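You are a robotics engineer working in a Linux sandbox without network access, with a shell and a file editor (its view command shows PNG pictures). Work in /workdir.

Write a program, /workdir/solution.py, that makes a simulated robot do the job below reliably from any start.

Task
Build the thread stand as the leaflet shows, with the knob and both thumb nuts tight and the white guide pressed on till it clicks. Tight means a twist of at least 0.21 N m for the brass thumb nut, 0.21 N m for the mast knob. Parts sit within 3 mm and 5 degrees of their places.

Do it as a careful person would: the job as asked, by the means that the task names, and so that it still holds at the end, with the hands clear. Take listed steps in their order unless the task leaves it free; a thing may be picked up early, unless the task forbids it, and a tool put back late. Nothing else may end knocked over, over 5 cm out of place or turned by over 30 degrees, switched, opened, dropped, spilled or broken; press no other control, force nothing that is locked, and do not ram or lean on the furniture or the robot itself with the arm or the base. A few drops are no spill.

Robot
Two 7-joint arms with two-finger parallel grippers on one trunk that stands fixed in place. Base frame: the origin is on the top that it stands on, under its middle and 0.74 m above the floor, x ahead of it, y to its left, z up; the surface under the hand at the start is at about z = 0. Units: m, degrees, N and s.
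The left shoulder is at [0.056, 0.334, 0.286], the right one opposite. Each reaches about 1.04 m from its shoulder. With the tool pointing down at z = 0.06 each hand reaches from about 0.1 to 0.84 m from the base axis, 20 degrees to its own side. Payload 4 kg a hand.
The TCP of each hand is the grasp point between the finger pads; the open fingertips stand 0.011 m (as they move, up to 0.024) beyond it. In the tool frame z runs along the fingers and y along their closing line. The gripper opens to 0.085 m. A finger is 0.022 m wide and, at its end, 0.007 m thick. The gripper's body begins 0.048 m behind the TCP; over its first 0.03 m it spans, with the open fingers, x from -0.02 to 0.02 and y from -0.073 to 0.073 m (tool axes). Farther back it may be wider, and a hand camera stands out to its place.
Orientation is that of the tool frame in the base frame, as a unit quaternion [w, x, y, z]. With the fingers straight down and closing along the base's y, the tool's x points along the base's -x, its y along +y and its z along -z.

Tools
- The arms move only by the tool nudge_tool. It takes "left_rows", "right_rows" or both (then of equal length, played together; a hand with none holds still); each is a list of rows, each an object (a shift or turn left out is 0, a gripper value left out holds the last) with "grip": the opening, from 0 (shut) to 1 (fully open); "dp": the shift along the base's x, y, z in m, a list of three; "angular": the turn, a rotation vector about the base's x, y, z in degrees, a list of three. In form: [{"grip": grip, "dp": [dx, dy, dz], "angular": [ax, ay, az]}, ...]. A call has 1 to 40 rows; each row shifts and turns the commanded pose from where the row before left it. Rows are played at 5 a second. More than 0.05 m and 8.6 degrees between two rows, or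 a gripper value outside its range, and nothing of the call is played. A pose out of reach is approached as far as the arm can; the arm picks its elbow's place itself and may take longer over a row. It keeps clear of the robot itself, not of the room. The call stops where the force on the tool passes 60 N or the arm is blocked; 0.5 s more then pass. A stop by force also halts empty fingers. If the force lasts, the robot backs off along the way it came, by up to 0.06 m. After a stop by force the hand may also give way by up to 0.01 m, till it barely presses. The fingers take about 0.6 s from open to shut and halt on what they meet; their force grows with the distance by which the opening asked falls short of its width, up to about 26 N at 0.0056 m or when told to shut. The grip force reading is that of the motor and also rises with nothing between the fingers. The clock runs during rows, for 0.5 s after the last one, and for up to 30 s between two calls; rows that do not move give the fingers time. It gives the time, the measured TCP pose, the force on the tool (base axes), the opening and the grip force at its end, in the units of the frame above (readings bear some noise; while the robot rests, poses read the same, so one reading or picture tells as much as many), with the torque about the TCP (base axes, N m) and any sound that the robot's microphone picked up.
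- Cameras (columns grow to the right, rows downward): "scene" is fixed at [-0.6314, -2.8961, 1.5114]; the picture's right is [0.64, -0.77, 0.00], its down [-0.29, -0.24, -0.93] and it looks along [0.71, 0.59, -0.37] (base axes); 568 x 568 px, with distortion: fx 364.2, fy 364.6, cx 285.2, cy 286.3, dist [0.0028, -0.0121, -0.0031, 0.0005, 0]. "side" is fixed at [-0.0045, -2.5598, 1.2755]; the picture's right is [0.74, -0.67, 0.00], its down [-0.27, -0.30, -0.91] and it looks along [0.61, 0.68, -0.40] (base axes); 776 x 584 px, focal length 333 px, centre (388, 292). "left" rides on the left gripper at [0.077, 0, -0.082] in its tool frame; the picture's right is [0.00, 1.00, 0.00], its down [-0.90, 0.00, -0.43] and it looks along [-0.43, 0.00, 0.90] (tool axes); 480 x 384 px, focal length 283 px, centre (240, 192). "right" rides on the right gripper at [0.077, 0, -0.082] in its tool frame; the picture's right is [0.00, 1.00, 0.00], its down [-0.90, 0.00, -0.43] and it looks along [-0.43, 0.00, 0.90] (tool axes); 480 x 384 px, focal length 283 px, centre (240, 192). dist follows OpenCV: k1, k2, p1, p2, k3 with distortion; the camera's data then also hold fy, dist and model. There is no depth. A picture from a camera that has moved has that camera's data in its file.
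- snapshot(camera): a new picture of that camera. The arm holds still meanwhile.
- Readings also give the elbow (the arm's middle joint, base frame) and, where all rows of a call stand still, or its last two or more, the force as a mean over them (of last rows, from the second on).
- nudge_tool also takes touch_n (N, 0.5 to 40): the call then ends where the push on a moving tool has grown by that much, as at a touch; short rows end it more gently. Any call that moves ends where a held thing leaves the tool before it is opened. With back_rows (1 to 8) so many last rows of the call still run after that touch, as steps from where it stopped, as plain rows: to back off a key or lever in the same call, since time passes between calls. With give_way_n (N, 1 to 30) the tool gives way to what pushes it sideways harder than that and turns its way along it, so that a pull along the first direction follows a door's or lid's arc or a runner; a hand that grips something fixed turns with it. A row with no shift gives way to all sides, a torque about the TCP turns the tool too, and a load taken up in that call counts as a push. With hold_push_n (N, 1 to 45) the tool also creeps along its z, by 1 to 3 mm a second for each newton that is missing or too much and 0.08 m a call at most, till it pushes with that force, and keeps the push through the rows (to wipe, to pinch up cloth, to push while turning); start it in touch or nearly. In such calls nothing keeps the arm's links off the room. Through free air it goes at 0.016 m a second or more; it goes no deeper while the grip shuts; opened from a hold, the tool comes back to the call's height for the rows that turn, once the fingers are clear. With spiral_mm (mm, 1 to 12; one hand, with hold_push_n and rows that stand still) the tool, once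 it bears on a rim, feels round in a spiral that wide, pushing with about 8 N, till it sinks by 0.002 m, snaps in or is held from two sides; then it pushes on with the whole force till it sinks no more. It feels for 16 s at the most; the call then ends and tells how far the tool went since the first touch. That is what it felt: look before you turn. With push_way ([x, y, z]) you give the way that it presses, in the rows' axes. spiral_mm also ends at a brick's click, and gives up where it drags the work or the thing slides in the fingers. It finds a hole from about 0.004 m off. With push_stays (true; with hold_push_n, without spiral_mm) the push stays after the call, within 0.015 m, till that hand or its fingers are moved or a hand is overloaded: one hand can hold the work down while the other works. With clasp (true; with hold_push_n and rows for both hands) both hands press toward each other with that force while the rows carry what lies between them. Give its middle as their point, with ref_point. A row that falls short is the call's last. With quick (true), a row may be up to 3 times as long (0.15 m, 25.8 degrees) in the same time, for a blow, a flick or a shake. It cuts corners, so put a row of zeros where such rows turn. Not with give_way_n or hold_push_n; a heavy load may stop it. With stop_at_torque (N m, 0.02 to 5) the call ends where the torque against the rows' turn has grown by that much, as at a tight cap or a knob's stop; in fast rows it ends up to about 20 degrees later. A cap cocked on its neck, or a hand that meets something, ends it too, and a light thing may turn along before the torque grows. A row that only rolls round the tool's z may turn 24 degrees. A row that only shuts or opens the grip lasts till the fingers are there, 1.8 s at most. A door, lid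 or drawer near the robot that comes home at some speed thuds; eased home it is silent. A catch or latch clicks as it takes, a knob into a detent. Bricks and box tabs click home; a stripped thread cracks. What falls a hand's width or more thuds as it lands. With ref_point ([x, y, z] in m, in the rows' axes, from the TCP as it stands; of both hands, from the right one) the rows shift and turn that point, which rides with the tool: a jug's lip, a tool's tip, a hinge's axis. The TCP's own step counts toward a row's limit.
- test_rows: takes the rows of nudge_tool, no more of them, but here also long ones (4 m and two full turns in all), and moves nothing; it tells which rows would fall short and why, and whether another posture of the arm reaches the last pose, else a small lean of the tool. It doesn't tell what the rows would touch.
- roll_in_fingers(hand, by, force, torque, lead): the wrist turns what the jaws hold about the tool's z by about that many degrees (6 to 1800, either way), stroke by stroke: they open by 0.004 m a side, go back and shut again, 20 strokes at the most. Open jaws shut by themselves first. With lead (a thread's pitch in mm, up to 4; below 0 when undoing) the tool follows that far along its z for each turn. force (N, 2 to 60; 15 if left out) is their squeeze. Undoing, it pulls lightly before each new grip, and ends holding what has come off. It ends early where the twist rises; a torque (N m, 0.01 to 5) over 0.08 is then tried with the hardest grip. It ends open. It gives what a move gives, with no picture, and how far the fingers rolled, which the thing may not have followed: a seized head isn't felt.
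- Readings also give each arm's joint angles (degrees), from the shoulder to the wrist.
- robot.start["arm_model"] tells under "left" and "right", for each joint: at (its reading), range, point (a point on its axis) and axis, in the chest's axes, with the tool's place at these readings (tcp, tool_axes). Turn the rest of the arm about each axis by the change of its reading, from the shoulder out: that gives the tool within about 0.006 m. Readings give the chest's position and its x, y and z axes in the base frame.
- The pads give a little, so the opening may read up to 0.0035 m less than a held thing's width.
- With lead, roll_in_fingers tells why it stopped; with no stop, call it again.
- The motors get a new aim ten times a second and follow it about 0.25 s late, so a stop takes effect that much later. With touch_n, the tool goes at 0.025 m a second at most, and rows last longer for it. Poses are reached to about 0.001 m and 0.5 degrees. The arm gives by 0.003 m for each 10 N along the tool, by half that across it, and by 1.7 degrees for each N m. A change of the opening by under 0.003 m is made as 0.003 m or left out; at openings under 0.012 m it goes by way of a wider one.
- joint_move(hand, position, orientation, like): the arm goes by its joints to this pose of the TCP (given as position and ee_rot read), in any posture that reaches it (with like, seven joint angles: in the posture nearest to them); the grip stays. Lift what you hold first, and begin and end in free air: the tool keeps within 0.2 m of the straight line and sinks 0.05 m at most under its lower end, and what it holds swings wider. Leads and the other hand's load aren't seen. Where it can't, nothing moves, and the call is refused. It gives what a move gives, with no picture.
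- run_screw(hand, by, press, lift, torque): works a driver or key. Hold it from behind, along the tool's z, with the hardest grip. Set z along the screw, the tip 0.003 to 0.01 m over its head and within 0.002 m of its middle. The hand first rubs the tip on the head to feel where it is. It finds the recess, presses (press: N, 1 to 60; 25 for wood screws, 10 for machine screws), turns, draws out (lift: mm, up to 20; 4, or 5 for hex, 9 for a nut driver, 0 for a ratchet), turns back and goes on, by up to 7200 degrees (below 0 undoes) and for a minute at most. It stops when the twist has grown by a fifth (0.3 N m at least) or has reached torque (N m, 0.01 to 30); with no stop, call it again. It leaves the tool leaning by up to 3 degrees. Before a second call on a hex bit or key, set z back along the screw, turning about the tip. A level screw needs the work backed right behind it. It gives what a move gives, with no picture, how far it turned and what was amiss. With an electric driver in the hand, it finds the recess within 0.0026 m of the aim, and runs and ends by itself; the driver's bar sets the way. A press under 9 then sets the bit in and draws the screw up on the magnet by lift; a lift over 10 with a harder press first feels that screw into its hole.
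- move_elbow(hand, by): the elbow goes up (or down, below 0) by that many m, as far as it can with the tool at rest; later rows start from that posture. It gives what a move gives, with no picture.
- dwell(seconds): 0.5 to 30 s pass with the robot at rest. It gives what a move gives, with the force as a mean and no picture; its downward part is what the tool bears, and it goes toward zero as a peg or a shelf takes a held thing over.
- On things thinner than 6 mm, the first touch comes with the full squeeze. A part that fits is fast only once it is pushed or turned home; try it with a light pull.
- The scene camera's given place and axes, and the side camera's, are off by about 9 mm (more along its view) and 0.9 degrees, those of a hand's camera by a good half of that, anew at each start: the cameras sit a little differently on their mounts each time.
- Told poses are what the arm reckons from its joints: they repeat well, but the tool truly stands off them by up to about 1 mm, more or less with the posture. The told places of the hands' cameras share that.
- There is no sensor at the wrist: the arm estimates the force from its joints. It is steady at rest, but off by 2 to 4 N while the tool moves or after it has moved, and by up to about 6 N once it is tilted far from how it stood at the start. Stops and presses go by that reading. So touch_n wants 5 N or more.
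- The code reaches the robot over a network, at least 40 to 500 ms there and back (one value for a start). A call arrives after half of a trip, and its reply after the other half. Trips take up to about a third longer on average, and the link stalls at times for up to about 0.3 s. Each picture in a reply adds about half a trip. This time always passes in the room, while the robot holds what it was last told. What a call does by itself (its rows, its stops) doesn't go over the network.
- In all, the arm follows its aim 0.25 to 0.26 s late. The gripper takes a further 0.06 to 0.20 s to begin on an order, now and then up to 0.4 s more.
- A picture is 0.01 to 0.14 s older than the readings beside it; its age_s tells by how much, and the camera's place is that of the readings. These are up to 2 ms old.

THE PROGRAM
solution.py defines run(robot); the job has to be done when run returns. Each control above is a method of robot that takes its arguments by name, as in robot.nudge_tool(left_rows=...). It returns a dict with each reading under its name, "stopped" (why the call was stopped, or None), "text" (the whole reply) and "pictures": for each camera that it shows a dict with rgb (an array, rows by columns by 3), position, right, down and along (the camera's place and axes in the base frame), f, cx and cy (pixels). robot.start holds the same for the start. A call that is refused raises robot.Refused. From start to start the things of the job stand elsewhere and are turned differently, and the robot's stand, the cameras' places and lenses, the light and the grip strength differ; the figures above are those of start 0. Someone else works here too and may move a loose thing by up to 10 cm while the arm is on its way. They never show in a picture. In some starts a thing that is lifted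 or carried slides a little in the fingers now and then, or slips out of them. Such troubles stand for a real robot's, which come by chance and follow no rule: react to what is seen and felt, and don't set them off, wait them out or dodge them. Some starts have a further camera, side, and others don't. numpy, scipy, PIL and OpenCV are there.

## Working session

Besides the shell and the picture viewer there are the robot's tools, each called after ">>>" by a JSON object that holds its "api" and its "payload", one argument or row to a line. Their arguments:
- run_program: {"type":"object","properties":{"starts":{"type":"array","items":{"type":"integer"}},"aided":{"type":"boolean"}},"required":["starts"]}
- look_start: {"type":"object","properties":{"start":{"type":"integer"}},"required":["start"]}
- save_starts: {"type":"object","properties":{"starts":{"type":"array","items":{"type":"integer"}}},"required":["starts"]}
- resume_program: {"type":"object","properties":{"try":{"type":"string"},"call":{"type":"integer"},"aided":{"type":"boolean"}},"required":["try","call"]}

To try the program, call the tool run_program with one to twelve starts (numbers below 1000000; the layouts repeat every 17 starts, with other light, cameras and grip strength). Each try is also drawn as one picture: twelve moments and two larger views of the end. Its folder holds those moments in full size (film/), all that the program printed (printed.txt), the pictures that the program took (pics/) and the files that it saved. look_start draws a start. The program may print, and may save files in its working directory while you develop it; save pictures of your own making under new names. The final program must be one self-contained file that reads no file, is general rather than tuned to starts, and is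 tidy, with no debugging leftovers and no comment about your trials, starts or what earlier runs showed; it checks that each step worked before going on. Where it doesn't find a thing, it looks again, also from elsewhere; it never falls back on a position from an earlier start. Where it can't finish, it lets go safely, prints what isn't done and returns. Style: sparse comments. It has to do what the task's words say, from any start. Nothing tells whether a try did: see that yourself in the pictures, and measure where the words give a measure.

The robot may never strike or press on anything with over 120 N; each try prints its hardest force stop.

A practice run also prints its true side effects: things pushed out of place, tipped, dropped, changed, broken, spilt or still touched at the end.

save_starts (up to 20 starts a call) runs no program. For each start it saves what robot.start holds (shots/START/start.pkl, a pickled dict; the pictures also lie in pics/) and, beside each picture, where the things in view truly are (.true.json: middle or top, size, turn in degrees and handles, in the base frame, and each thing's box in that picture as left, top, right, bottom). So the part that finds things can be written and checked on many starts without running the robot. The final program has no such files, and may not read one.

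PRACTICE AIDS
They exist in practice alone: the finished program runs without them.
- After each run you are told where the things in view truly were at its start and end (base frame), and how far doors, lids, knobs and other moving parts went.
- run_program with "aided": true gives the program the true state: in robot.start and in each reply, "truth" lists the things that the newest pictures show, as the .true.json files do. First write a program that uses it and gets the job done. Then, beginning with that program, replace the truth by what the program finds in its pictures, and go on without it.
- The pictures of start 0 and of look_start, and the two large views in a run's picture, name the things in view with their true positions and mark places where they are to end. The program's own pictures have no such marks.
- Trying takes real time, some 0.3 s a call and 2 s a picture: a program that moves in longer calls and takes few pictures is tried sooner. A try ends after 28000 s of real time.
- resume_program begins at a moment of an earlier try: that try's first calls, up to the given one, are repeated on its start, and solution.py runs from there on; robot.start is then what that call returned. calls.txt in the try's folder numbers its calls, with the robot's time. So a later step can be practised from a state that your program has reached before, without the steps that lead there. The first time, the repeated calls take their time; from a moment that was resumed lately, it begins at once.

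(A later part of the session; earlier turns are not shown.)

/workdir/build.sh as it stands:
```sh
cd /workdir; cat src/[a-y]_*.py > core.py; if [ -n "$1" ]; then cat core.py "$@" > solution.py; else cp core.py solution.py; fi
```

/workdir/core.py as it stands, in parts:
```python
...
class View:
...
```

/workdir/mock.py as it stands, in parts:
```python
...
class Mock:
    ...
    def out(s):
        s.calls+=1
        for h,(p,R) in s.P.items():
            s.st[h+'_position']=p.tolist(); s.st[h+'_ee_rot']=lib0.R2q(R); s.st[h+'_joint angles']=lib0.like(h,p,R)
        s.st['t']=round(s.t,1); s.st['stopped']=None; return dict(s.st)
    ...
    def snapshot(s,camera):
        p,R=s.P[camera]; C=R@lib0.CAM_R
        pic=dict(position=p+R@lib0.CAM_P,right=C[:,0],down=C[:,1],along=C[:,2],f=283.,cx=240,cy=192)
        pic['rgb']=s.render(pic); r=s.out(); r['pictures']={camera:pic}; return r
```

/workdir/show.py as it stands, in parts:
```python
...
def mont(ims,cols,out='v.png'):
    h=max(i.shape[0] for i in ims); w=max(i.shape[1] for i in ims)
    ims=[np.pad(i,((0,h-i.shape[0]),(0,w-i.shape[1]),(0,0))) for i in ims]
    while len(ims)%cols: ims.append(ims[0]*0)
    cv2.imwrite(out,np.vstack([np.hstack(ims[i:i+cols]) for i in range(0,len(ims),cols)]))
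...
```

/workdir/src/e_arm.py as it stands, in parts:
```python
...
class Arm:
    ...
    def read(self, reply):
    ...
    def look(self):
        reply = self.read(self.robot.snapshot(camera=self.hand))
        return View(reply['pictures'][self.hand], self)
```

```bash
cd /workdir && cat src/f_bench.py src/g_space.py src/h_robot.py dev_log.py exp8.py mock.py
```

```text
# ---------------------------------------------------------------- the bench

def hunt(views, shade, half, rest, seed, spans, steps, inset):
    """Where a rectangle (posed as rest on seed) stands out most in shade; seed is shifted and turned on the bench."""
    t = np.linspace(-0.9, 0.9, 10)
    sides = [(np.c_[t, s + 0 * t, 0 * t], s * EY) for s in (-1, 1)] + [(np.c_[s + 0 * t, t, 0 * t], s * EX) for s in (-1, 1)]
    border = rest([np.vstack([P * [*half, 0] + d * inset * out for P, out in sides]) for d in (-1, 1)])
    ticks = [np.arange(-span, span + step / 2, step) for span, step in zip(spans, steps)]
    shifts = grid(ticks[0], ticks[1], [0]) @ seed.R.T
    maps = [np.where(v.free, shade(cv2.blur(v.rgb.astype(np.float32) + 8, (3, 3))), np.nan) for v in views]
    best = (-1, seed)
    for yaw in ticks[2]:
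        pose = Pose(seed.p, turn(EZ, yaw) @ seed.R)
        P = pose(border) + shifts[:, None, None]
        contrast = np.array([-np.diff(v.pick(m, v.project(P)), axis=1)[:, 0] for v, m in zip(views, maps)])
        scores = (np.nansum(contrast.clip(-1, 1), 0) / np.isfinite(contrast).sum(0).clip(1)).mean(1)
        if scores.max() > best[0]:
            best = scores.max(), pose.shifted(shifts[scores.argmax()])
    return best


def find_plate(views, seed, span):
    def green(rgb):
        return (2.5 * np.log(rgb[..., 1] / rgb[..., 0])).clip(-0.4, 0.6)
    half, rest = PLATE.half[:2], at(0, 0, 12)
    _, pose = hunt(views, green, half, rest, seed, (span, span, 90), (0.01, 0.01, 6), 0.011)
    score, pose = hunt(views, green, half, rest, pose, (0.012, 0.012, 6), (0.002, 0.002, 1), 0.005)
    return pose if score > 0.4 else None


def find_leaflet(views, board):
    def pale(rgb):
        return 2.5 * np.log(rgb[..., 2])
    half, rest = (0.21, 0.151), Pose((0, 0.0755, 0.131 - BOARD_TOP), turn(EX, 60))
    seed = board * at(0, 160, 0)
    _, pose = hunt(views, pale, half, rest, seed, (0.2, 0.05, 8), (0.008, 0.005, 2), 0.007)
    score, pose = hunt(views, pale, half, rest, pose, (0.01, 0.008, 1.5), (0.002, 0.002, 0.5), 0.004)
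    return pose * rest if score > 0.2 else None


def calibrate(arm, views, plate):
    """Finds how the camera truly sits on the hand, together with the plate's pose."""
    sigma = np.r_[[0.008] * 3, np.radians([0.8] * 3), 0.02, 0.02, 0.1]
    total = np.zeros(9)
    for reach in (14, 8, 4, 2, 1.5, 1.5):
        rows = []
        for view in views:
            P, gain, r, weight = view.match(BARE_PLATE, plate, reach)
            lens = view.camera
            rows.append((np.c_[-gain @ lens.R, -np.cross(P - lens.p, gain) @ lens.R,
                               gain[:, :2], np.cross(P - plate.p, gain)[:, 2]], r, weight))
        J, r, weight = map(np.concatenate, zip(*rows))
        x = robust_step(J, r, weight, reach / 3, total, sigma)
        total += x
        arm.mount = arm.mount * Pose(x[:3], cv2.Rodrigues(x[3:6])[0])
        plate = Pose(plate.p + [*x[6:8], 0], turn(EZ, np.degrees(x[8])) @ plate.R)
    for view in views:
        view.mask_fingers()
    return plate, np.mean(abs(r - J @ x) < 0.8)


class Bench:
    def __init__(self):
        self.board = Pose((0, 0, BOARD_TOP))
        self.base, self.rack, self.leaflet = Thing(BASE), Thing(RACK), Thing(LEAFLET)
        self.parts = []

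    def things(self, *but):
        return [t for t in (self.base, self.rack, self.leaflet, *self.parts) if t.pose and t not in but]

    def floor(self, P):
        """The height of what lies under the points: the mat, the board, or the stools in the back corners."""
        u, v, _ = np.moveaxis(self.board.local(P), -1, 0)
        board = (abs(u) < 0.4) & (abs(v + 0.02) < 0.14)
        stool = (v > 0.31) & (abs(u + 0.135) > 0.415) & (self.rack.pose is not None)
        return np.where(stool, 0.125, board * BOARD_TOP)


# ---------------------------------------------------------------- room to move

def beads(a, b, radius):
    return np.c_[np.linspace(a, b, 2 + int(norm(np.subtract(a, b)) / 0.025)),
                 np.full(2 + int(norm(np.subtract(a, b)) / 0.025), radius)]


def hand_boxes(width, opening=None):
    return Boxes(fingers(width, opening or width) + HAND_BODY)


class Space:
    """What one arm has to keep clear of, with the other arm at other_pose."""

    def __init__(self, bench, arm, other, other_pose, *but):
        self.bench, self.arm, self.things = bench, arm, bench.things(*but)
        tool, elbow, wrist = other.frames(other.posture(other_pose))
        balls = [np.c_[t.pose(t.shape.skin), np.zeros(len(t.shape.skin))] for t in self.things]
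        balls += [beads((0, 0, 0), (0, 0, 1), 0.03), beads((-0.04, 0, 0.05), (0.04, 0, 0.05), 0.05),
                  beads(other.shoulder * [1, 1, 0], other.shoulder, 0.055), beads(other.shoulder, elbow, 0.07),
                  beads(elbow, wrist, 0.07), beads(wrist, tool.p, 0.1)]
        self.balls = np.vstack(balls)
        self.tall = self.balls[(self.balls[:, 2] > 0.12) | (self.balls[:, 3] > 0)]
        self.foot = beads(arm.shoulder * [1, 1, 0], arm.shoulder, 0.052)

    def gap(self, frame, boxes, balls):
        corners = frame(boxes.corners)
        return min(boxes.gap(frame.local(balls[:, :3]), balls[:, 3]),
                   (corners[..., 2] - self.bench.floor(corners)).min() + 2 * MM)

    def room(self, q, hand, load=None):
        """The least distance from the arm in posture q, and from its load, to anything else."""
        tool, elbow, wrist = self.arm.frames(q)
        balls = np.vstack([self.balls, self.foot, beads(self.arm.shoulder, elbow, 0.05)])
        least = self.gap(tool, hand, balls)
        for a, b in ((self.arm.shoulder, elbow), (elbow, wrist)):
            P = self.tall[:, :3] - a
            along = (P @ (b - a) / norm(b - a) ** 2).clip(0, 1)
            least = min(least, (norm(P - along[:, None] * (b - a)) - self.tall[:, 3]).min() - 0.05)
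        if load:
            least = min(least, self.gap(tool * load[0], load[1], balls))
        return least

    def allows(self, pose, hand, margin, load=None):
        return self.arm.reaches(pose) and self.room(self.arm.posture(pose), hand, load) >= margin

    def lifted(self, q, height):
        tool, _, wrist = self.arm.frames(q)
        rise = max(0, height - tool.p[2])
        out, z = (wrist - self.arm.shoulder) * [1, 1, 0], wrist[2] + rise - self.arm.shoulder[2]
        excess = max(0, norm(out) - np.sqrt(max(0.01, 0.72 ** 2 - z * z)))
        new = self.arm.posture(tool.shifted(rise * EZ - excess * unit(out)))
        return (q + wrap(new - q)).clip(np.minimum(q, LIMITS[:, 0]), np.maximum(q, LIMITS[:, 1]))

    def route(self, first, goal, hand, load=None):
        """Rows that lead from posture first to goal, over whatever is in the way; None if there are none."""
        last = self.arm.posture(goal)
        ends = [(self.arm.frames(q)[0].p, min(self.room(q, hand, load), 0.004) - MM) for q in (first, last)]
        heights = [h for h in (0, 0.1, 0.13, 0.16, 0.2, 0.24, 0.29, 0.35, 0.42, 0.5)
                   if not 0 < h < min(p[2] for p, _ in ends)]
        for height in heights:
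            stops = [first, self.lifted(first, height), self.lifted(last, height), last]
            legs = [np.linspace(a, b, 2 + int(abs(b - a).max() / 1.2))[1:] for a, b in zip(stops, stops[1:])]
            path = np.vstack([[first] * 6, *legs, [last] * 6])
            path = np.mean([path[k:len(path) - 6 + k] for k in range(7)], 0)
            poses = [self.arm.frames(q)[0] for q in path]
            order = sorted(range(0, len(path), 2), key=lambda k: -(k & -k))
            if all(self.room(path[k], hand, load) >= min(0.016, *[gap + 0.25 * norm(poses[k].p - p) for p, gap in ends])
                   for k in order):
                rows = [poses[0]]
                for pose, following in zip(poses[1:], poses[2:]):
                    if norm(following.p - rows[-1].p) > 0.045 or following.degrees_to(rows[-1]) > 8.3:
                        rows.append(pose)
                return rows[1:] + [goal]

    def vantages(self, target, distance, heading=None):
        """Poses from which the camera sees target over the fingers, the handiest first."""
        now, found = self.arm.present_posture(), []
        for yaw, tilt in grid(np.arange(0, 360, 15), (0, 15, 30, 45, -15)):
            R = turn(EZ, yaw + (heading or 0)) @ DOWN @ turn(EY, tilt)
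            pose = Pose(target - R @ (LENS.p + distance * turn(EY, -15) @ EZ), R)
            if self.arm.reaches(pose):
                effort = abs(self.arm.posture(pose) - now).max() if heading is None else 2 * abs(wrap(yaw))
                found.append((effort + 2 * abs(tilt), pose))
        for _, pose in sorted(found, key=lambda f: f[0]):
            if self.allows(pose, hand_boxes(FULL_OPENING), 0.018):
                yield pose


# ---------------------------------------------------------------- looking about

PARKED = {'right': Pose((0.38, -0.42, 0.3), turn(EZ, -15) @ DOWN), 'left': Pose((0.46, 0.58, 0.34), turn(EZ, 30) @ DOWN)}

# Looks over the bench: the aim (mm from the base's middle, along the board), the distance and the camera's side.
SURVEY = {'right': [(-120, 40, 420, -90), (-400, 30, 400, -90), (-390, -50, 400, 0), (-130, -90, 400, 90),
                    (0, 0, 270, 90), (0, 0, 270, 0), (0, 0, 270, -90)],
          'left': [(40, 60, 420, -90), (300, 140, 400, -90), (310, -60, 400, -45), (190, -110, 400, 180),
                   (0, 0, 270, 180), (0, 0, 270, -90), (0, 0, 270, 0)]}


class Scout:
    def __init__(self, robot):
        self.robot, self.bench = robot, Bench()
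        self.arms = {hand: Arm(robot, hand) for hand in PARKED}
        self.views = []

    def other(self, arm):
        return self.arms['left' if arm.hand == 'right' else 'right']

    def space(self, arm, *but):
        other = self.other(arm)
        return Space(self.bench, arm, other, PARKED[other.hand], *but)

    def travel(self, arm, goal, opening=None, load=None):
        """Moves through free air; load is the held thing and its pose in the tool's frame."""
        other = self.other(arm)
        if goal is not PARKED[arm.hand] and norm(other.aim.p - PARKED[other.hand].p) > 0.02:
            self.travel(other, PARKED[other.hand])
        space = self.space(arm, *load[:1]) if load else self.space(arm)
        hand = hand_boxes(*sorted((arm.width, opening or arm.width)))
        rows = space.route(arm.present_posture(), goal, hand, load and (load[1], load[0].shape.bounds))
        if rows is None:
            raise Trouble('no free way for the ' + arm.hand + ' hand')
        stopped = arm.play(rows, opening)
        if stopped or not arm.arrived():
            arm.aim = arm.pose
            raise Trouble(f'the {arm.hand} hand fell short: {stopped}')

    def look(self, arm):
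        self.views = self.views[-19:] + [arm.look()]
        return self.views[-1]

    def look_at(self, arm, target, distance, heading=None):
        for pose in itertools.islice(self.space(arm).vantages(target, distance, heading), 3):
            try:
                self.travel(arm, pose, FULL_OPENING)
                return self.look(arm)
            except Trouble as trouble:
                print(trouble)

    def wake(self):
        """Lifts both hands and brings the arms into the posture that the routes count on."""
        for arm in self.arms.values():
            arm.line(Pose([*arm.aim.p[:2], max(arm.aim.p[2], 0.36)], arm.aim.R))
        for arm in (self.arms['left'], self.arms['right']):
            for R in (turn(EZ, yaw) for yaw in (0, 90, -90)):
                if arm.swing_to(Pose(PARKED[arm.hand].up(0.04).p, R @ PARKED[arm.hand].R)):
                    break
            self.travel(arm, PARKED[arm.hand])

    def find_board(self):
        arm = self.arms['right']
        for x, y in ((0.45, 0.08), (0.5, -0.2), (0.4, 0.3), (0.25, 0)):
            view = self.look_at(arm, np.array([x, y, 0]), 0.46, 0)
            plate = view and find_plate([view], Pose((x, y, BOARD_TOP)), 0.25)
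            if plate:
                away = np.sign(plate.R[:, 1] @ (self.arms['left'].shoulder - plate.p))
                return Pose(plate.p, plate.R * [away, away, 1])
        raise Trouble('the base is not to be seen')

    def survey(self, arm, spots):
        board = self.bench.board
        views = [self.look_at(arm, board([u * MM, v * MM, 0]), distance * MM, bearing(board.R[:, 0]) + side)
                 for u, v, distance, side in spots]
        return [view for view in views if view]

    def get_bearings(self):
        bench = self.bench
        self.wake()
        bench.base.pose = bench.board = bench.rack.pose = self.find_board()
        bench.leaflet.pose = bench.board * Pose((0, 0.225, 0.122), turn(EX, 60))
        plates = []
        for arm in self.arms.values():
            views = self.survey(arm, SURVEY[arm.hand])
            plate, share = calibrate(arm, views, find_plate(views[-3:], bench.base.pose, 0.0) or bench.base.pose)
            print(arm.hand, 'calibrated', round(share, 2), np.round(plate.p / MM, 1), round(bearing(plate.R[:, 0]), 2))
            plates.append(plate)
        bench.base.pose = bench.board = bench.rack.pose = plates[0].toward(plates[1], 0.5)
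        bench.leaflet.pose = find_leaflet(self.views, bench.board) or bench.leaflet.pose


# dev only
import pickle, time
_look = Arm.look
_count = [0]
TRUTH = []
TAG = ['']
def look(self):
    v = _look(self)
    p = self.reply['pictures'][self.hand]
    for o in self.reply.get('truth') or []:
        TRUTH[:] = [q for q in TRUTH if not (q['name'] == o['name'] and norm(np.subtract(q['centre'], o['centre'])) < .01)] + [o]
    _count[0] += 1
    v.number = _count[0]
    pickle.dump(dict(p, rgb=cv2.imencode('.png', np.asarray(p['rgb']))[1], hand=self.hand, tcp=(self.pose.p, self.pose.R), width=self.width, mount=(self.mount.p, self.mount.R), cast=self.cast,
                     truth=self.reply.get('truth'), tag=TAG[0], t=self.reply['t'], joints=self.joints), open(f'v{_count[0]:03d}.pkl', 'wb'))
    return v
Arm.look = look
def run(robot):
    s = Scout(robot)
    for o in robot.start.get('truth') or []: TRUTH.append(o)
    s.get_bearings()
    b = s.bench
    print('t', s.arms['left'].reply['t'], 'leaflet', np.round(b.board.local(b.leaflet.pose.p) / MM), round(bearing(b.leaflet.pose.R[:, 0]), 1),
          [(np.round(a.mount.p / MM, 1).tolist(), np.round(rotation_vector(a.mount.R), 2).tolist(), round(a.joints[2])) for a in s.arms.values()])
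    kinds = {k.name: k for k in LOOSE + [r[0] for r in RACKED]}
    for o in list(TRUTH):
        if o['name'] in kinds:
            k = kinds[o['name']]; b.parts.append(Thing(k, Pose(np.array(o['centre']) - k.shape.middle * (o['tilt'] < 45), b.board.R)))
    rng = np.random.default_rng(int(abs(s.arms['left'].mount.p[0]) * 1e7))
    todo = [t for t in b.parts if t.kind in LOOSE or t.kind.turns == 4] + [t for t in b.parts if t.kind in (DISC, SPRING, GUIDE_ARM) and rng.random() < .35]
    for t in sorted(todo, key=lambda t: -b.board.local(t.middle)[0]):
        arm = s.arms['left' if b.board.local(t.middle)[0] > -.05 else 'right']
        TAG[0] = t.kind.name
        if not s.look_at(arm, t.middle, .17 + t.shape.height / 2): print('no view', t.kind.name)
    print('t', arm.reply['t'], [round(a.joints[2]) for a in s.arms.values()])
    pickle.dump(TRUTH, open('truth.pkl', 'wb'))
"""Kinematic stand-in for quick checks of the logic (no physics; pictures replayed or blank)."""
import pickle,numpy as np
from scipy.spatial.transform import Rotation as Rot
import lib0
class Refused(Exception): pass
class Mock:
    Refused=Refused
    def __init__(s,start=0,render=None):
        s.start=pickle.load(open(f'shots/{start}/start.pkl','rb')); s.st=dict(s.start); s.render=render; s.t=0; s.calls=0
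        s.P={h:(np.array(s.st[h+'_position']),lib0.q2R(s.st[h+'_ee_rot'])) for h in('left','right')}
    def out(s):
        s.calls+=1
        for h,(p,R) in s.P.items():
            s.st[h+'_position']=p.tolist(); s.st[h+'_ee_rot']=lib0.R2q(R); s.st[h+'_joint angles']=lib0.like(h,p,R)
        s.st['t']=round(s.t,1); s.st['stopped']=None; return dict(s.st)
    def nudge_tool(s,left_rows=None,right_rows=None,**k):
        for h,rows in(('left',left_rows),('right',right_rows)):
            if not rows: continue
            assert len(rows)<=40
            for r in rows:
                p,R=s.P[h]; d=np.array(r.get('dp',[0,0,0])); w=np.array(r.get('angular',[0,0,0]))
                roll=np.linalg.norm(d)<1e-9 and np.linalg.norm(np.cross(w,R[:,2]))<.05
                assert np.linalg.norm(d)<=.05 and np.linalg.norm(w)<=(24 if roll else 8.6),(d,w)
                s.P[h]=(p+d,Rot.from_rotvec(w,degrees=True).as_matrix()@R)
                if 'grip' in r: s.st[h+'_gripper_width']=r['grip']*.085
            s.t+=.2*len(rows)+.7
        return s.out()
    def joint_move(s,hand,position,orientation,like=None):
        s.P[hand]=(np.array(position),lib0.q2R(orientation)); s.t+=8; return s.out()
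    def snapshot(s,camera):
        p,R=s.P[camera]; C=R@lib0.CAM_R
        pic=dict(position=p+R@lib0.CAM_P,right=C[:,0],down=C[:,1],along=C[:,2],f=283.,cx=240,cy=192)
        pic['rgb']=s.render(pic); r=s.out(); r['pictures']={camera:pic}; return r
```

```bash
cd /workdir && python - <<'E'
import re
s=open('src/e_arm.py').read()
s=s.replace("""        reply = self.read(self.robot.snapshot(camera=self.hand))
        return View(reply['pictures'][self.hand], self)""","""        self.shot = self.robot.snapshot(camera=self.hand)
        return View(self.shot['pictures'][self.hand], self)""")
open('src/e_arm.py','w').write(s)
s=open('dev_log.py').read()
s=s.replace("self.reply['pictures']","self.shot['pictures']").replace("self.reply.get('truth')","self.shot.get('truth')")
open('dev_log.py','w').write(s)
s=open('mock.py').read()
s=s.replace("r=s.out(); r['pictures']={camera:pic}; return r","return {'pictures':{camera:pic}}")
open('mock.py','w').write(s)
E
sh build.sh dev_log.py exp8.py; nproc; free -g; cat show.py crop.py lay.py; cat lib0.py | head -80
```

```text
2
               total        used        free      shared  buff/cache   available
Mem:               3           0           3           0           0           3
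Swap:              0           0           0
import sys,pickle,cv2,numpy as np,glob
def load(f):
    if f.endswith('.pkl'): return pickle.load(open(f,'rb'))['rgb'][:,:,::-1].copy()
    return cv2.imread(f)
def mont(ims,cols,out='v.png'):
    h=max(i.shape[0] for i in ims); w=max(i.shape[1] for i in ims)
    ims=[np.pad(i,((0,h-i.shape[0]),(0,w-i.shape[1]),(0,0))) for i in ims]
    while len(ims)%cols: ims.append(ims[0]*0)
    cv2.imwrite(out,np.vstack([np.hstack(ims[i:i+cols]) for i in range(0,len(ims),cols)]))
if __name__=='__main__':
    cols=int(sys.argv[1]); sc=float(sys.argv[2]); ims=[]
    for f in sys.argv[3:]:
        im=cv2.resize(load(f),None,fx=sc,fy=sc,interpolation=cv2.INTER_CUBIC if sc>1 else cv2.INTER_AREA); cv2.putText(im,f.split('/')[-1][:-4],(3,14),0,.5,(0,255,255),1); ims.append(im)
    mont(ims,cols)
import sys,cv2
from show import *
# usage: cols size file:x,y,w ...
cols=int(sys.argv[1]); S=int(sys.argv[2]); ims=[]
for a in sys.argv[3:]:
    f,r=a.split(':'); x,y,w=map(int,r.split(','))
    im=np.pad(load(f),((200,200),(200,200),(0,0)))[200+y-w//2:200+y+w//2,200+x-w//2:200+x+w//2]
    ims.append(cv2.resize(im,(S,S),interpolation=cv2.INTER_CUBIC))
mont(ims,cols)
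import json,glob,numpy as np
U=np.array([.7071,.7071]);V=np.array([-.7071,.7071])
def layout(s):
    out=[]
    for f in sorted(glob.glob(f'shots/{s}/pics/*.true.json')):
        for o in json.load(open(f))['things']:
            if not any(q['name']==o['name'] and np.allclose(q['centre'],o['centre'],atol=.003) for q in out): out.append(o)
    return out
STARTS=[0,1,2,3,5,6,8,9,10,11,12,13,15,16]
CEN={s:c for ss,c in (((0,1,2),(.509,.127)),((3,6,8,10,11,15),(.474,.092)),((5,12),(.439,.127)),((9,13,16),(.474,.162))) for s in ss}
if __name__=='__main__':
  short={'cone holder':'hold','cork pad':'pad','purple yarn cone':'pur','orange yarn cone':'ora','brass thumb nut':'nut','mast knob':'knob','china guide':'gui'}
  names=set()
  for s in STARTS:
    L=layout(s); c=CEN[s]
    names|={o['name'] for o in L}
    line=f's{s}:'
    for k in short:
        for o in L:
            if o['name']==k:
                d=np.array(o['centre'][:2])-c[:2]
                line+=f" {short[k]}({d@U*1e3:.0f},{d@V*1e3:.0f}{',t%d'%o['tilt'] if o['tilt']>2 else ''})"
    print(line)
  print(names)
import numpy as np, cv2, pickle
from scipy.spatial.transform import Rotation as Rot
def q2R(q): return Rot.from_quat([q[1],q[2],q[3],q[0]]).as_matrix()
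def R2q(R):
    x,y,z,w=Rot.from_matrix(R).as_quat(); return [float(w),float(x),float(y),float(z)]
CAM_P=np.array([0.077,0,-0.082]); 
_a=np.array([-0.43,0,0.9]);_a/=np.linalg.norm(_a)
CAM_R=np.column_stack([[0,1,0],np.cross(_a,[0,1,0]),_a])
def cam_pose(eye,target,up=(0,0,1)):
    eye=np.array(eye,float); a=np.array(target,float)-eye; a/=np.linalg.norm(a)
    r=np.cross(a,up); r/=np.linalg.norm(r); d=np.cross(a,r)
    R=np.column_stack([r,d,a])@CAM_R.T
    return eye-R@CAM_P,R
def down(yaw):
    return Rot.from_euler('z',yaw,degrees=True).as_matrix()@np.diag([-1.,1,-1])
class B:
    def __init__(s,robot): s.r=robot; s.st=robot.start; s.n=0; s.log=[]
    def pose(s,h): return np.array(s.st[h+'_position']),q2R(s.st[h+'_ee_rot'])
    def call(s,name,**k):
        r=getattr(s.r,name)(**k)
        if 'left_position' in r: s.st=r
        return r
    def move(s,h,p,R=None,grip=None,step=0.04,ang=8,**k):
        p0,R0=s.pose(h)
        if R is None: R=R0
        d=np.array(p)-p0; w=Rot.from_matrix(R@R0.T).as_rotvec(degrees=True)
        n=int(max(1,np.ceil(np.linalg.norm(d)/step),np.ceil(np.linalg.norm(w)/ang)))
        row={'dp':(d/n).tolist(),'angular':(w/n).tolist()}
        if grip is not None: row['grip']=grip
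        while n>0:
            r=s.call('nudge_tool',**{h+'_rows':[row]*min(n,40)},**k); n-=40
        return r
    def jm(s,h,p,R,**k):
        try: return s.call('joint_move',hand=h,position=list(map(float,p)),orientation=R2q(R),**k)
        except s.r.Refused as e: print('REFUSED',e)
    def snap(s,h,tag=None):
        r=s.r.snapshot(camera=h); p=r['pictures'][h]
        s.n+=1; tag=tag or str(s.n)
        pickle.dump(dict(p,tcp=s.pose(h),truth=r.get('truth')),open(f'p_{tag}.pkl','wb'))
        return p
def rot(a,t):
    K=np.array([[0,-a[2],a[1]],[a[2],0,-a[0]],[-a[1],a[0],0]])
    return np.eye(3)+np.sin(t)*K+(1-np.cos(t))*K@K
SH={'left':np.array([0.06,0.33,0.286]),'right':np.array([0.06,-0.33,0.286])}
def az(h,p): return np.degrees(np.arctan2(p[1]-SH[h][1],p[0]-SH[h][0]))
def like(h,p,R):
    z=R[:,2]; w=np.array(p)-0.3095*z-SH[h]
    a=np.arctan2(w[1],w[0]); r=np.hypot(w[0],w[1]); d=min(np.linalg.norm(w),0.7345); L1,L2=0.4208,0.3143
    q4=np.pi-np.arccos((L1**2+L2**2-d*d)/(2*L1*L2)); q2=np.arctan2(r,w[2])-np.arccos((L1**2+d*d-L2**2)/(2*L1*d))
    F=rot([0,0,1],a)@rot([0,1,0],q2+q4)
    M=F.T@R@np.diag([-1,-1,1])
    q5,q6,q7=Rot.from_matrix(M).as_euler('ZYZ')
    s=1 if h=='left' else -1
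    return np.degrees([-s*a,q2,0,q4,s*q5,q6,s*q7]).tolist()
def go(b,h,p,R):
    q=like(h,p,R); r=b.jm(h,p,R,like=q)
    print(h,np.round(p,3),np.round(q),r and (r['t'],r[h+'_joint angles']))
    return r
def view(b,h,target,yaw,dist,tilt=0,lean=0,tag=None):
    R=down(yaw)@rot([0,1,0],np.radians(tilt))
    a=R@rot([0,1,0],np.radians(lean))@CAM_R[:,2]
    p=np.array(target)-dist*a-R@CAM_P
    if go(b,h,p,R): b.snap(h,tag)
def aim(b,h,target,azim,elev,dist,tag,roll=0):
    """camera looks toward azim, down by elev, camera on top of the hand"""
    a=np.array([np.cos(np.radians(elev))*np.cos(np.radians(azim)),np.cos(np.radians(elev))*np.sin(np.radians(azim)),-np.sin(np.radians(elev))])
    up=np.array([np.cos(np.radians(azim)),np.sin(np.radians(azim)),0])*np.sin(np.radians(elev))+[0,0,np.cos(np.radians(elev))]
    p,R=cam_pose(np.array(target)-dist*a,target,rot(a,np.radians(roll))@up)
    if go(b,h,p,R): b.snap(h,tag)
```

>>> {"api": "run_program", "payload": {
  "starts": [1],
  "aided": true
}}

```text
start 1: the program ran to its end; ended at 119 s after 66 calls; force stops 0; side effects: none; picture: runs/013_start1/film.png
truly, at the start (base frame, m): cone holder middle [0.273, -0.265, 0.027], turned -106.0 degrees; tension disc middle [0.422, -0.005, 0.021], turned 45.0 degrees; tension disc middle [0.378, -0.049, 0.021], turned 45.0 degrees; purple yarn cone middle [0.323, -0.004, 0.065], turned -130.0 degrees; tension spring middle [0.337, -0.09, 0.028], turned 45.0 degrees; cork pad middle [0.893, 0.211, 0.005], turned -53.0 degrees; tension disc middle [0.641, 0.214, 0.021], turned 45.0 degrees; cone holder middle [0.568, 0.452, 0.015], turned -114.0 degrees; tension disc middle [0.685, 0.258, 0.021], turned 45.0 degrees; tension spring middle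 [0.726, 0.299, 0.028], turned 45.0 degrees; green mast middle [0.343, -0.194, 0.075], turned 45.0 degrees; orange yarn cone middle [0.761, 0.482, 0.056], turned -106.0 degrees; silver mast middle [0.831, 0.293, 0.079], turned 45.0 degrees; guide arm middle [0.595, 0.041, 0.022], turned 45.0 degrees; china guide middle [0.491, 0.259, 0.018], turned 97.0 degrees; mast knob middle [0.697, 0.136, 0.021], turned -137.0 degrees
truly, at the end (base frame, m): cone holder middle [0.273, -0.265, 0.027], turned -106.0 degrees; cork pad middle [0.136, -0.156, 0.005], turned -139.0 degrees; tension disc middle [0.422, -0.005, 0.021], turned 45.0 degrees; purple yarn cone middle [0.323, -0.004, 0.065], turned -130.0 degrees; tension disc middle [0.641, 0.214, 0.021], turned 45.0 degrees; cone holder middle [0.568, 0.452, 0.015], turned -114.0 degrees; green mast middle [0.343, -0.194, 0.075], turned 45.0 degrees; orange yarn cone middle [0.761, 0.482, 0.056], turned -106.0 degrees; silver mast middle [0.831, 0.293, 0.079], turned 45.0 degrees; guide arm middle [0.595, 0.041, 0.022], turned 45.0 degrees; china guide middle [0.491, 0.259, 0.018], turned 97.0 degrees; brown carton left bottom flap middle [0.389, -0.156, -0.192], turned to 0.0 degrees (shut 90.0, open 0.0); thread stand leaflet middle [0.298, 0.264, 0.133], turned 47.0 degrees
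truly, parts that move: brown carton back bottom flap turns from 90 (shut) to 0 (open) degrees: 0 at the start, 0 to 0 on the way, 0 at the end; brown carton left bottom flap turns from 90 (shut) to 0 (open) degrees: 0 at the start, 0 to 0 on the way, 0 at the end
right calibrated 0.96 [508.8 126.7   9. ] 44.87
left calibrated 0.97 [508.1 127.    9. ] 44.92
t 75.8 leaflet [-51. 225. 122.] 46.9 [([7.1, -0.5, 4.6], [-0.53, -0.41, 0.38], 46), ([-0.0, 0.5, 0.6], [-0.2, -0.26, -0.02], 8)]
t 118.6 [11, 12]
```

```bash
cd /workdir && cat > ds.py <<'E'
"""dataset access (dev)"""
import pickle,glob,cv2,numpy as np,sys
from show import mont
def load(f):
    d=pickle.load(open(f,'rb')); d['rgb']=cv2.imdecode(d['rgb'],1); return d
if __name__=='__main__':
    run=glob.glob(f'runs/{sys.argv[1]}*')[0]; cols=int(sys.argv[2]); sc=float(sys.argv[3])
    ns=[int(a) for a in sys.argv[4:]]
    if len(ns)==2 and ns[1]<0: ns=range(ns[0],-ns[1]+1)
    ims=[]
    for n in ns:
        try: d=load(f'{run}/v{n:03d}.pkl')
        except FileNotFoundError: continue
        im=cv2.resize(d['rgb'][:,:,::-1],None,fx=sc,fy=sc,interpolation=cv2.INTER_CUBIC if sc>1 else cv2.INTER_AREA)
        cv2.putText(im,f"{n} {d['hand'][0]} {d['tag']}",(3,14),0,.45,(0,255,255),1); ims.append(im)
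    mont(ims,cols)
E
ls runs/013_start1 | tr '\n' ' '; python ds.py 013 4 0.85 1 -16
```

```text
calls.txt film film.png pics printed.txt solution.py truth.pkl v001.pkl v002.pkl v003.pkl v004.pkl v005.pkl v006.pkl v007.pkl v008.pkl v009.pkl v010.pkl v011.pkl v012.pkl v013.pkl v014.pkl v015.pkl v016.pkl v017.pkl v018.pkl v019.pkl v020.pkl v021.pkl v022.pkl v023.pkl v024.pkl v025.pkl v026.pkl v027.pkl v028.pkl v029.pkl 
```

View /workdir/v.png

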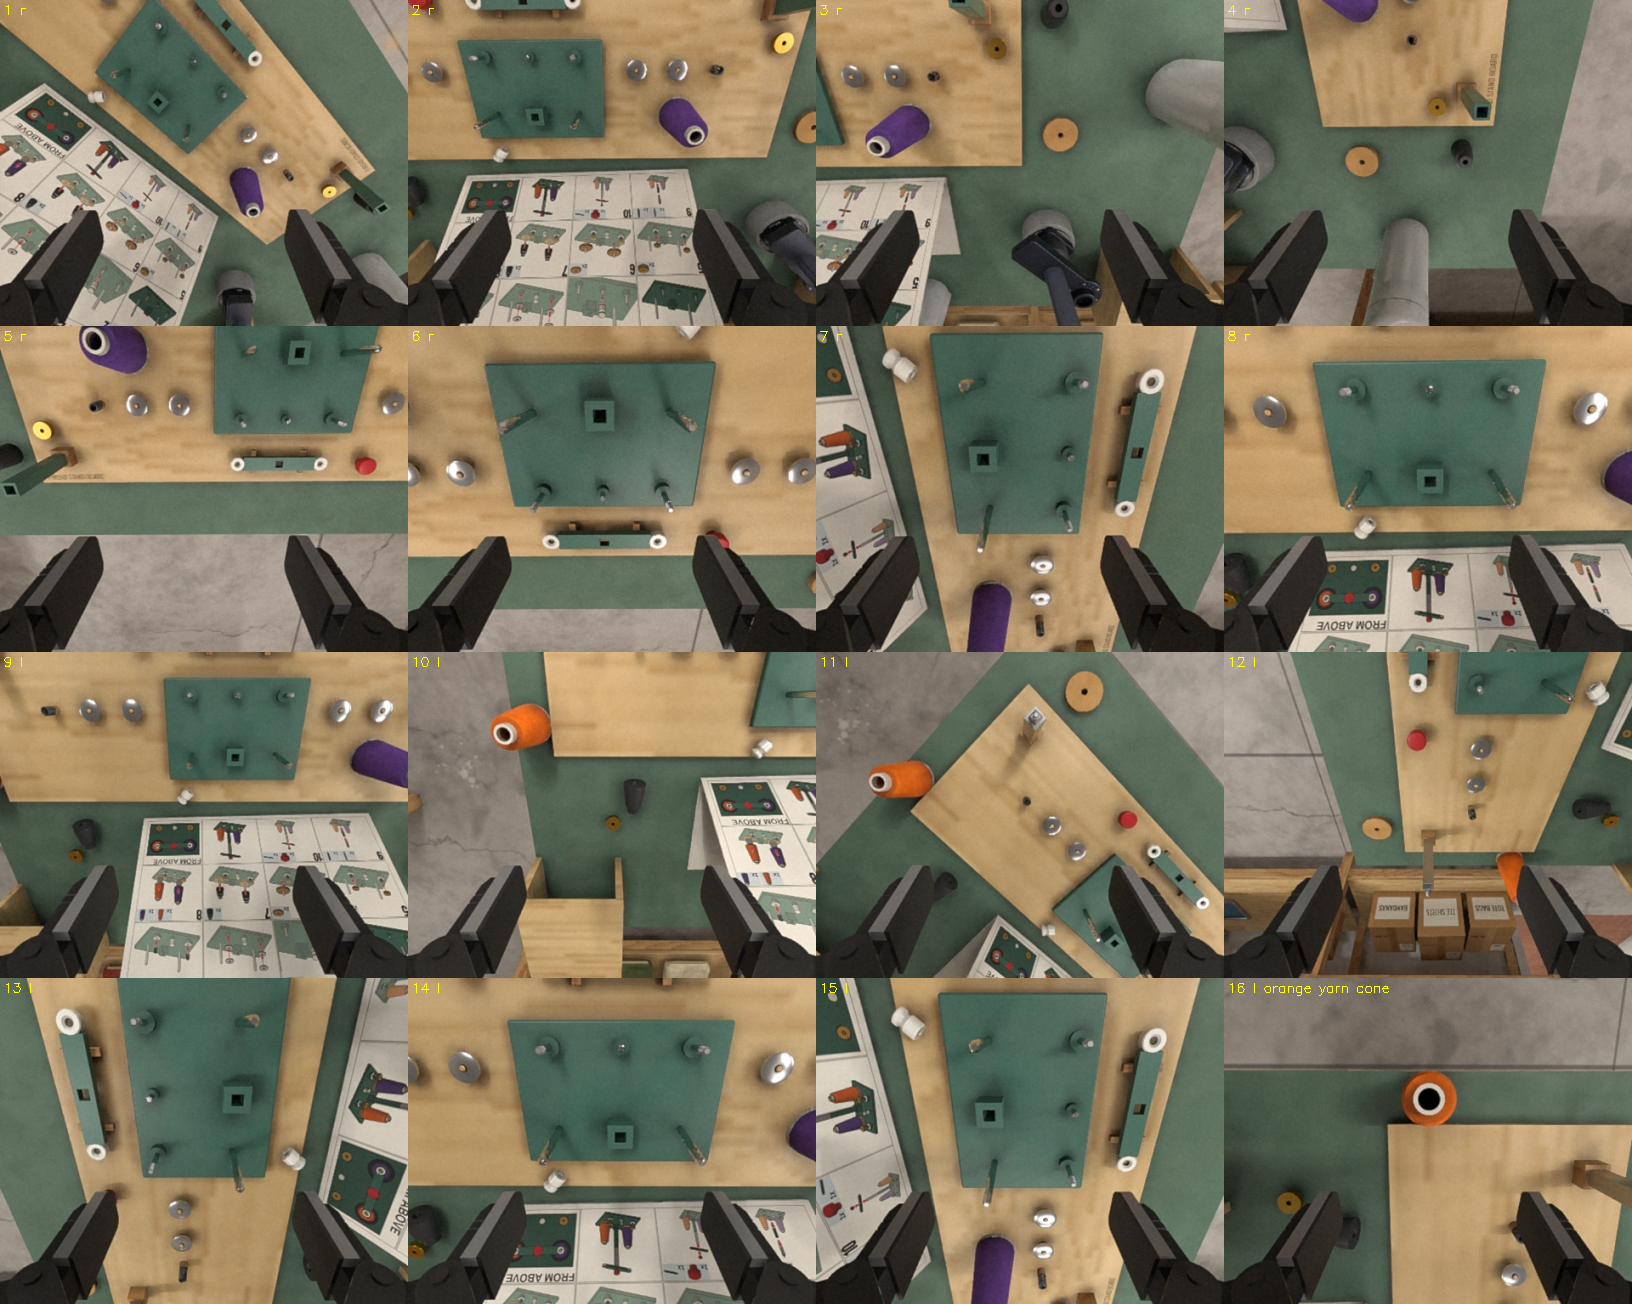

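```bash
cd /workdir && python - <<'E'
import pickle
T=pickle.load(open('runs/013_start1/truth.pkl','rb'))
print(T[0])
print([o['name'] for o in T])
import ds,numpy as np
for n in range(1,30):
    d=ds.load(f'runs/013_start1/v{n:03d}.pkl'); print(n,d['hand'][0],np.round(d['joints']).astype(int),end=' | ')
E
python ds.py 013 5 0.65 17 -29
```

```text
{'name': 'cork pad', 'centre': [0.893, 0.211, 0.005], 'size': [0.058, 0.058, 0.01], 'yaw': -53.0, 'tilt': 0, 'foot_top_z': [0.0, 0.01]}
['cork pad', 'tension spring', 'tension disc', 'mast knob', 'brass thumb nut', 'tension disc', 'tension spring', 'brass thumb nut', 'thread stand base', 'thread stand board', 'brown carton back bottom flap', 'cone holder', 'cork pad', 'tension disc', 'purple yarn cone', 'tension disc', 'cone holder', 'green mast', 'orange yarn cone', 'silver mast', 'guide arm', 'china guide', 'brown carton left bottom flap', 'thread stand leaflet']
1 r [ 43  44  -2  30   2 106 -44] | 2 r [ 50  30   6  61  -3  89 -90] | 3 r [ 51  -8   3 113   1  75 -93] | 4 r [ 50  -3  13 108   1  75   8] | 5 r [42 30  6 66 -3 85 98] | 6 r [47 53  6 45 -5 83 92] | 7 r [ 54  52  23  48 -18  82   9] | 8 r [ 59  56  40  46 -32  87 -77] | 9 l [  4  26 -22  70  10  86  19] | 10 l [-16  43 -20  44  14  95  48] | 11 l [ -3  40 -11  50   8  75  -6] | 12 l [ 16  45 -29  47  35  90  98] | 13 l [  0  37 -38  86  24  66  93] | 14 l [ 13  31 -15  88   9  62  14] | 15 l [ 29  31   8  88  -4  62 -65] | 16 l [  0  47  13  60   0  61 -37] | 17 l [  8  52   5  43   2  71 -21] | 18 l [ 22  61  13  59   8  35 -38] | 19 l [ -6  41  18  89 -15  52 -61] | 20 l [  1  37  19  86 -13  59 -68] | 21 l [ 18  46   7  74  -6  59 -54] | 22 l [ 20  56   4  53  -4  72 -47] | 23 l [ 21  29  12 106  -8  46 -66] | 24 r [ 47  35  12 100 -10  47  60] | 25 r [ 55  20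   8 103  -3  57  59] | 26 r [ 42   5  20 119  -2  56  40] | 27 r [ 47  15  20 138 -11  28  27] | 28 r [ 48  13  20 133   9  45  40] | 29 r [ 73  19  11 138  -7  38   3] | 
```

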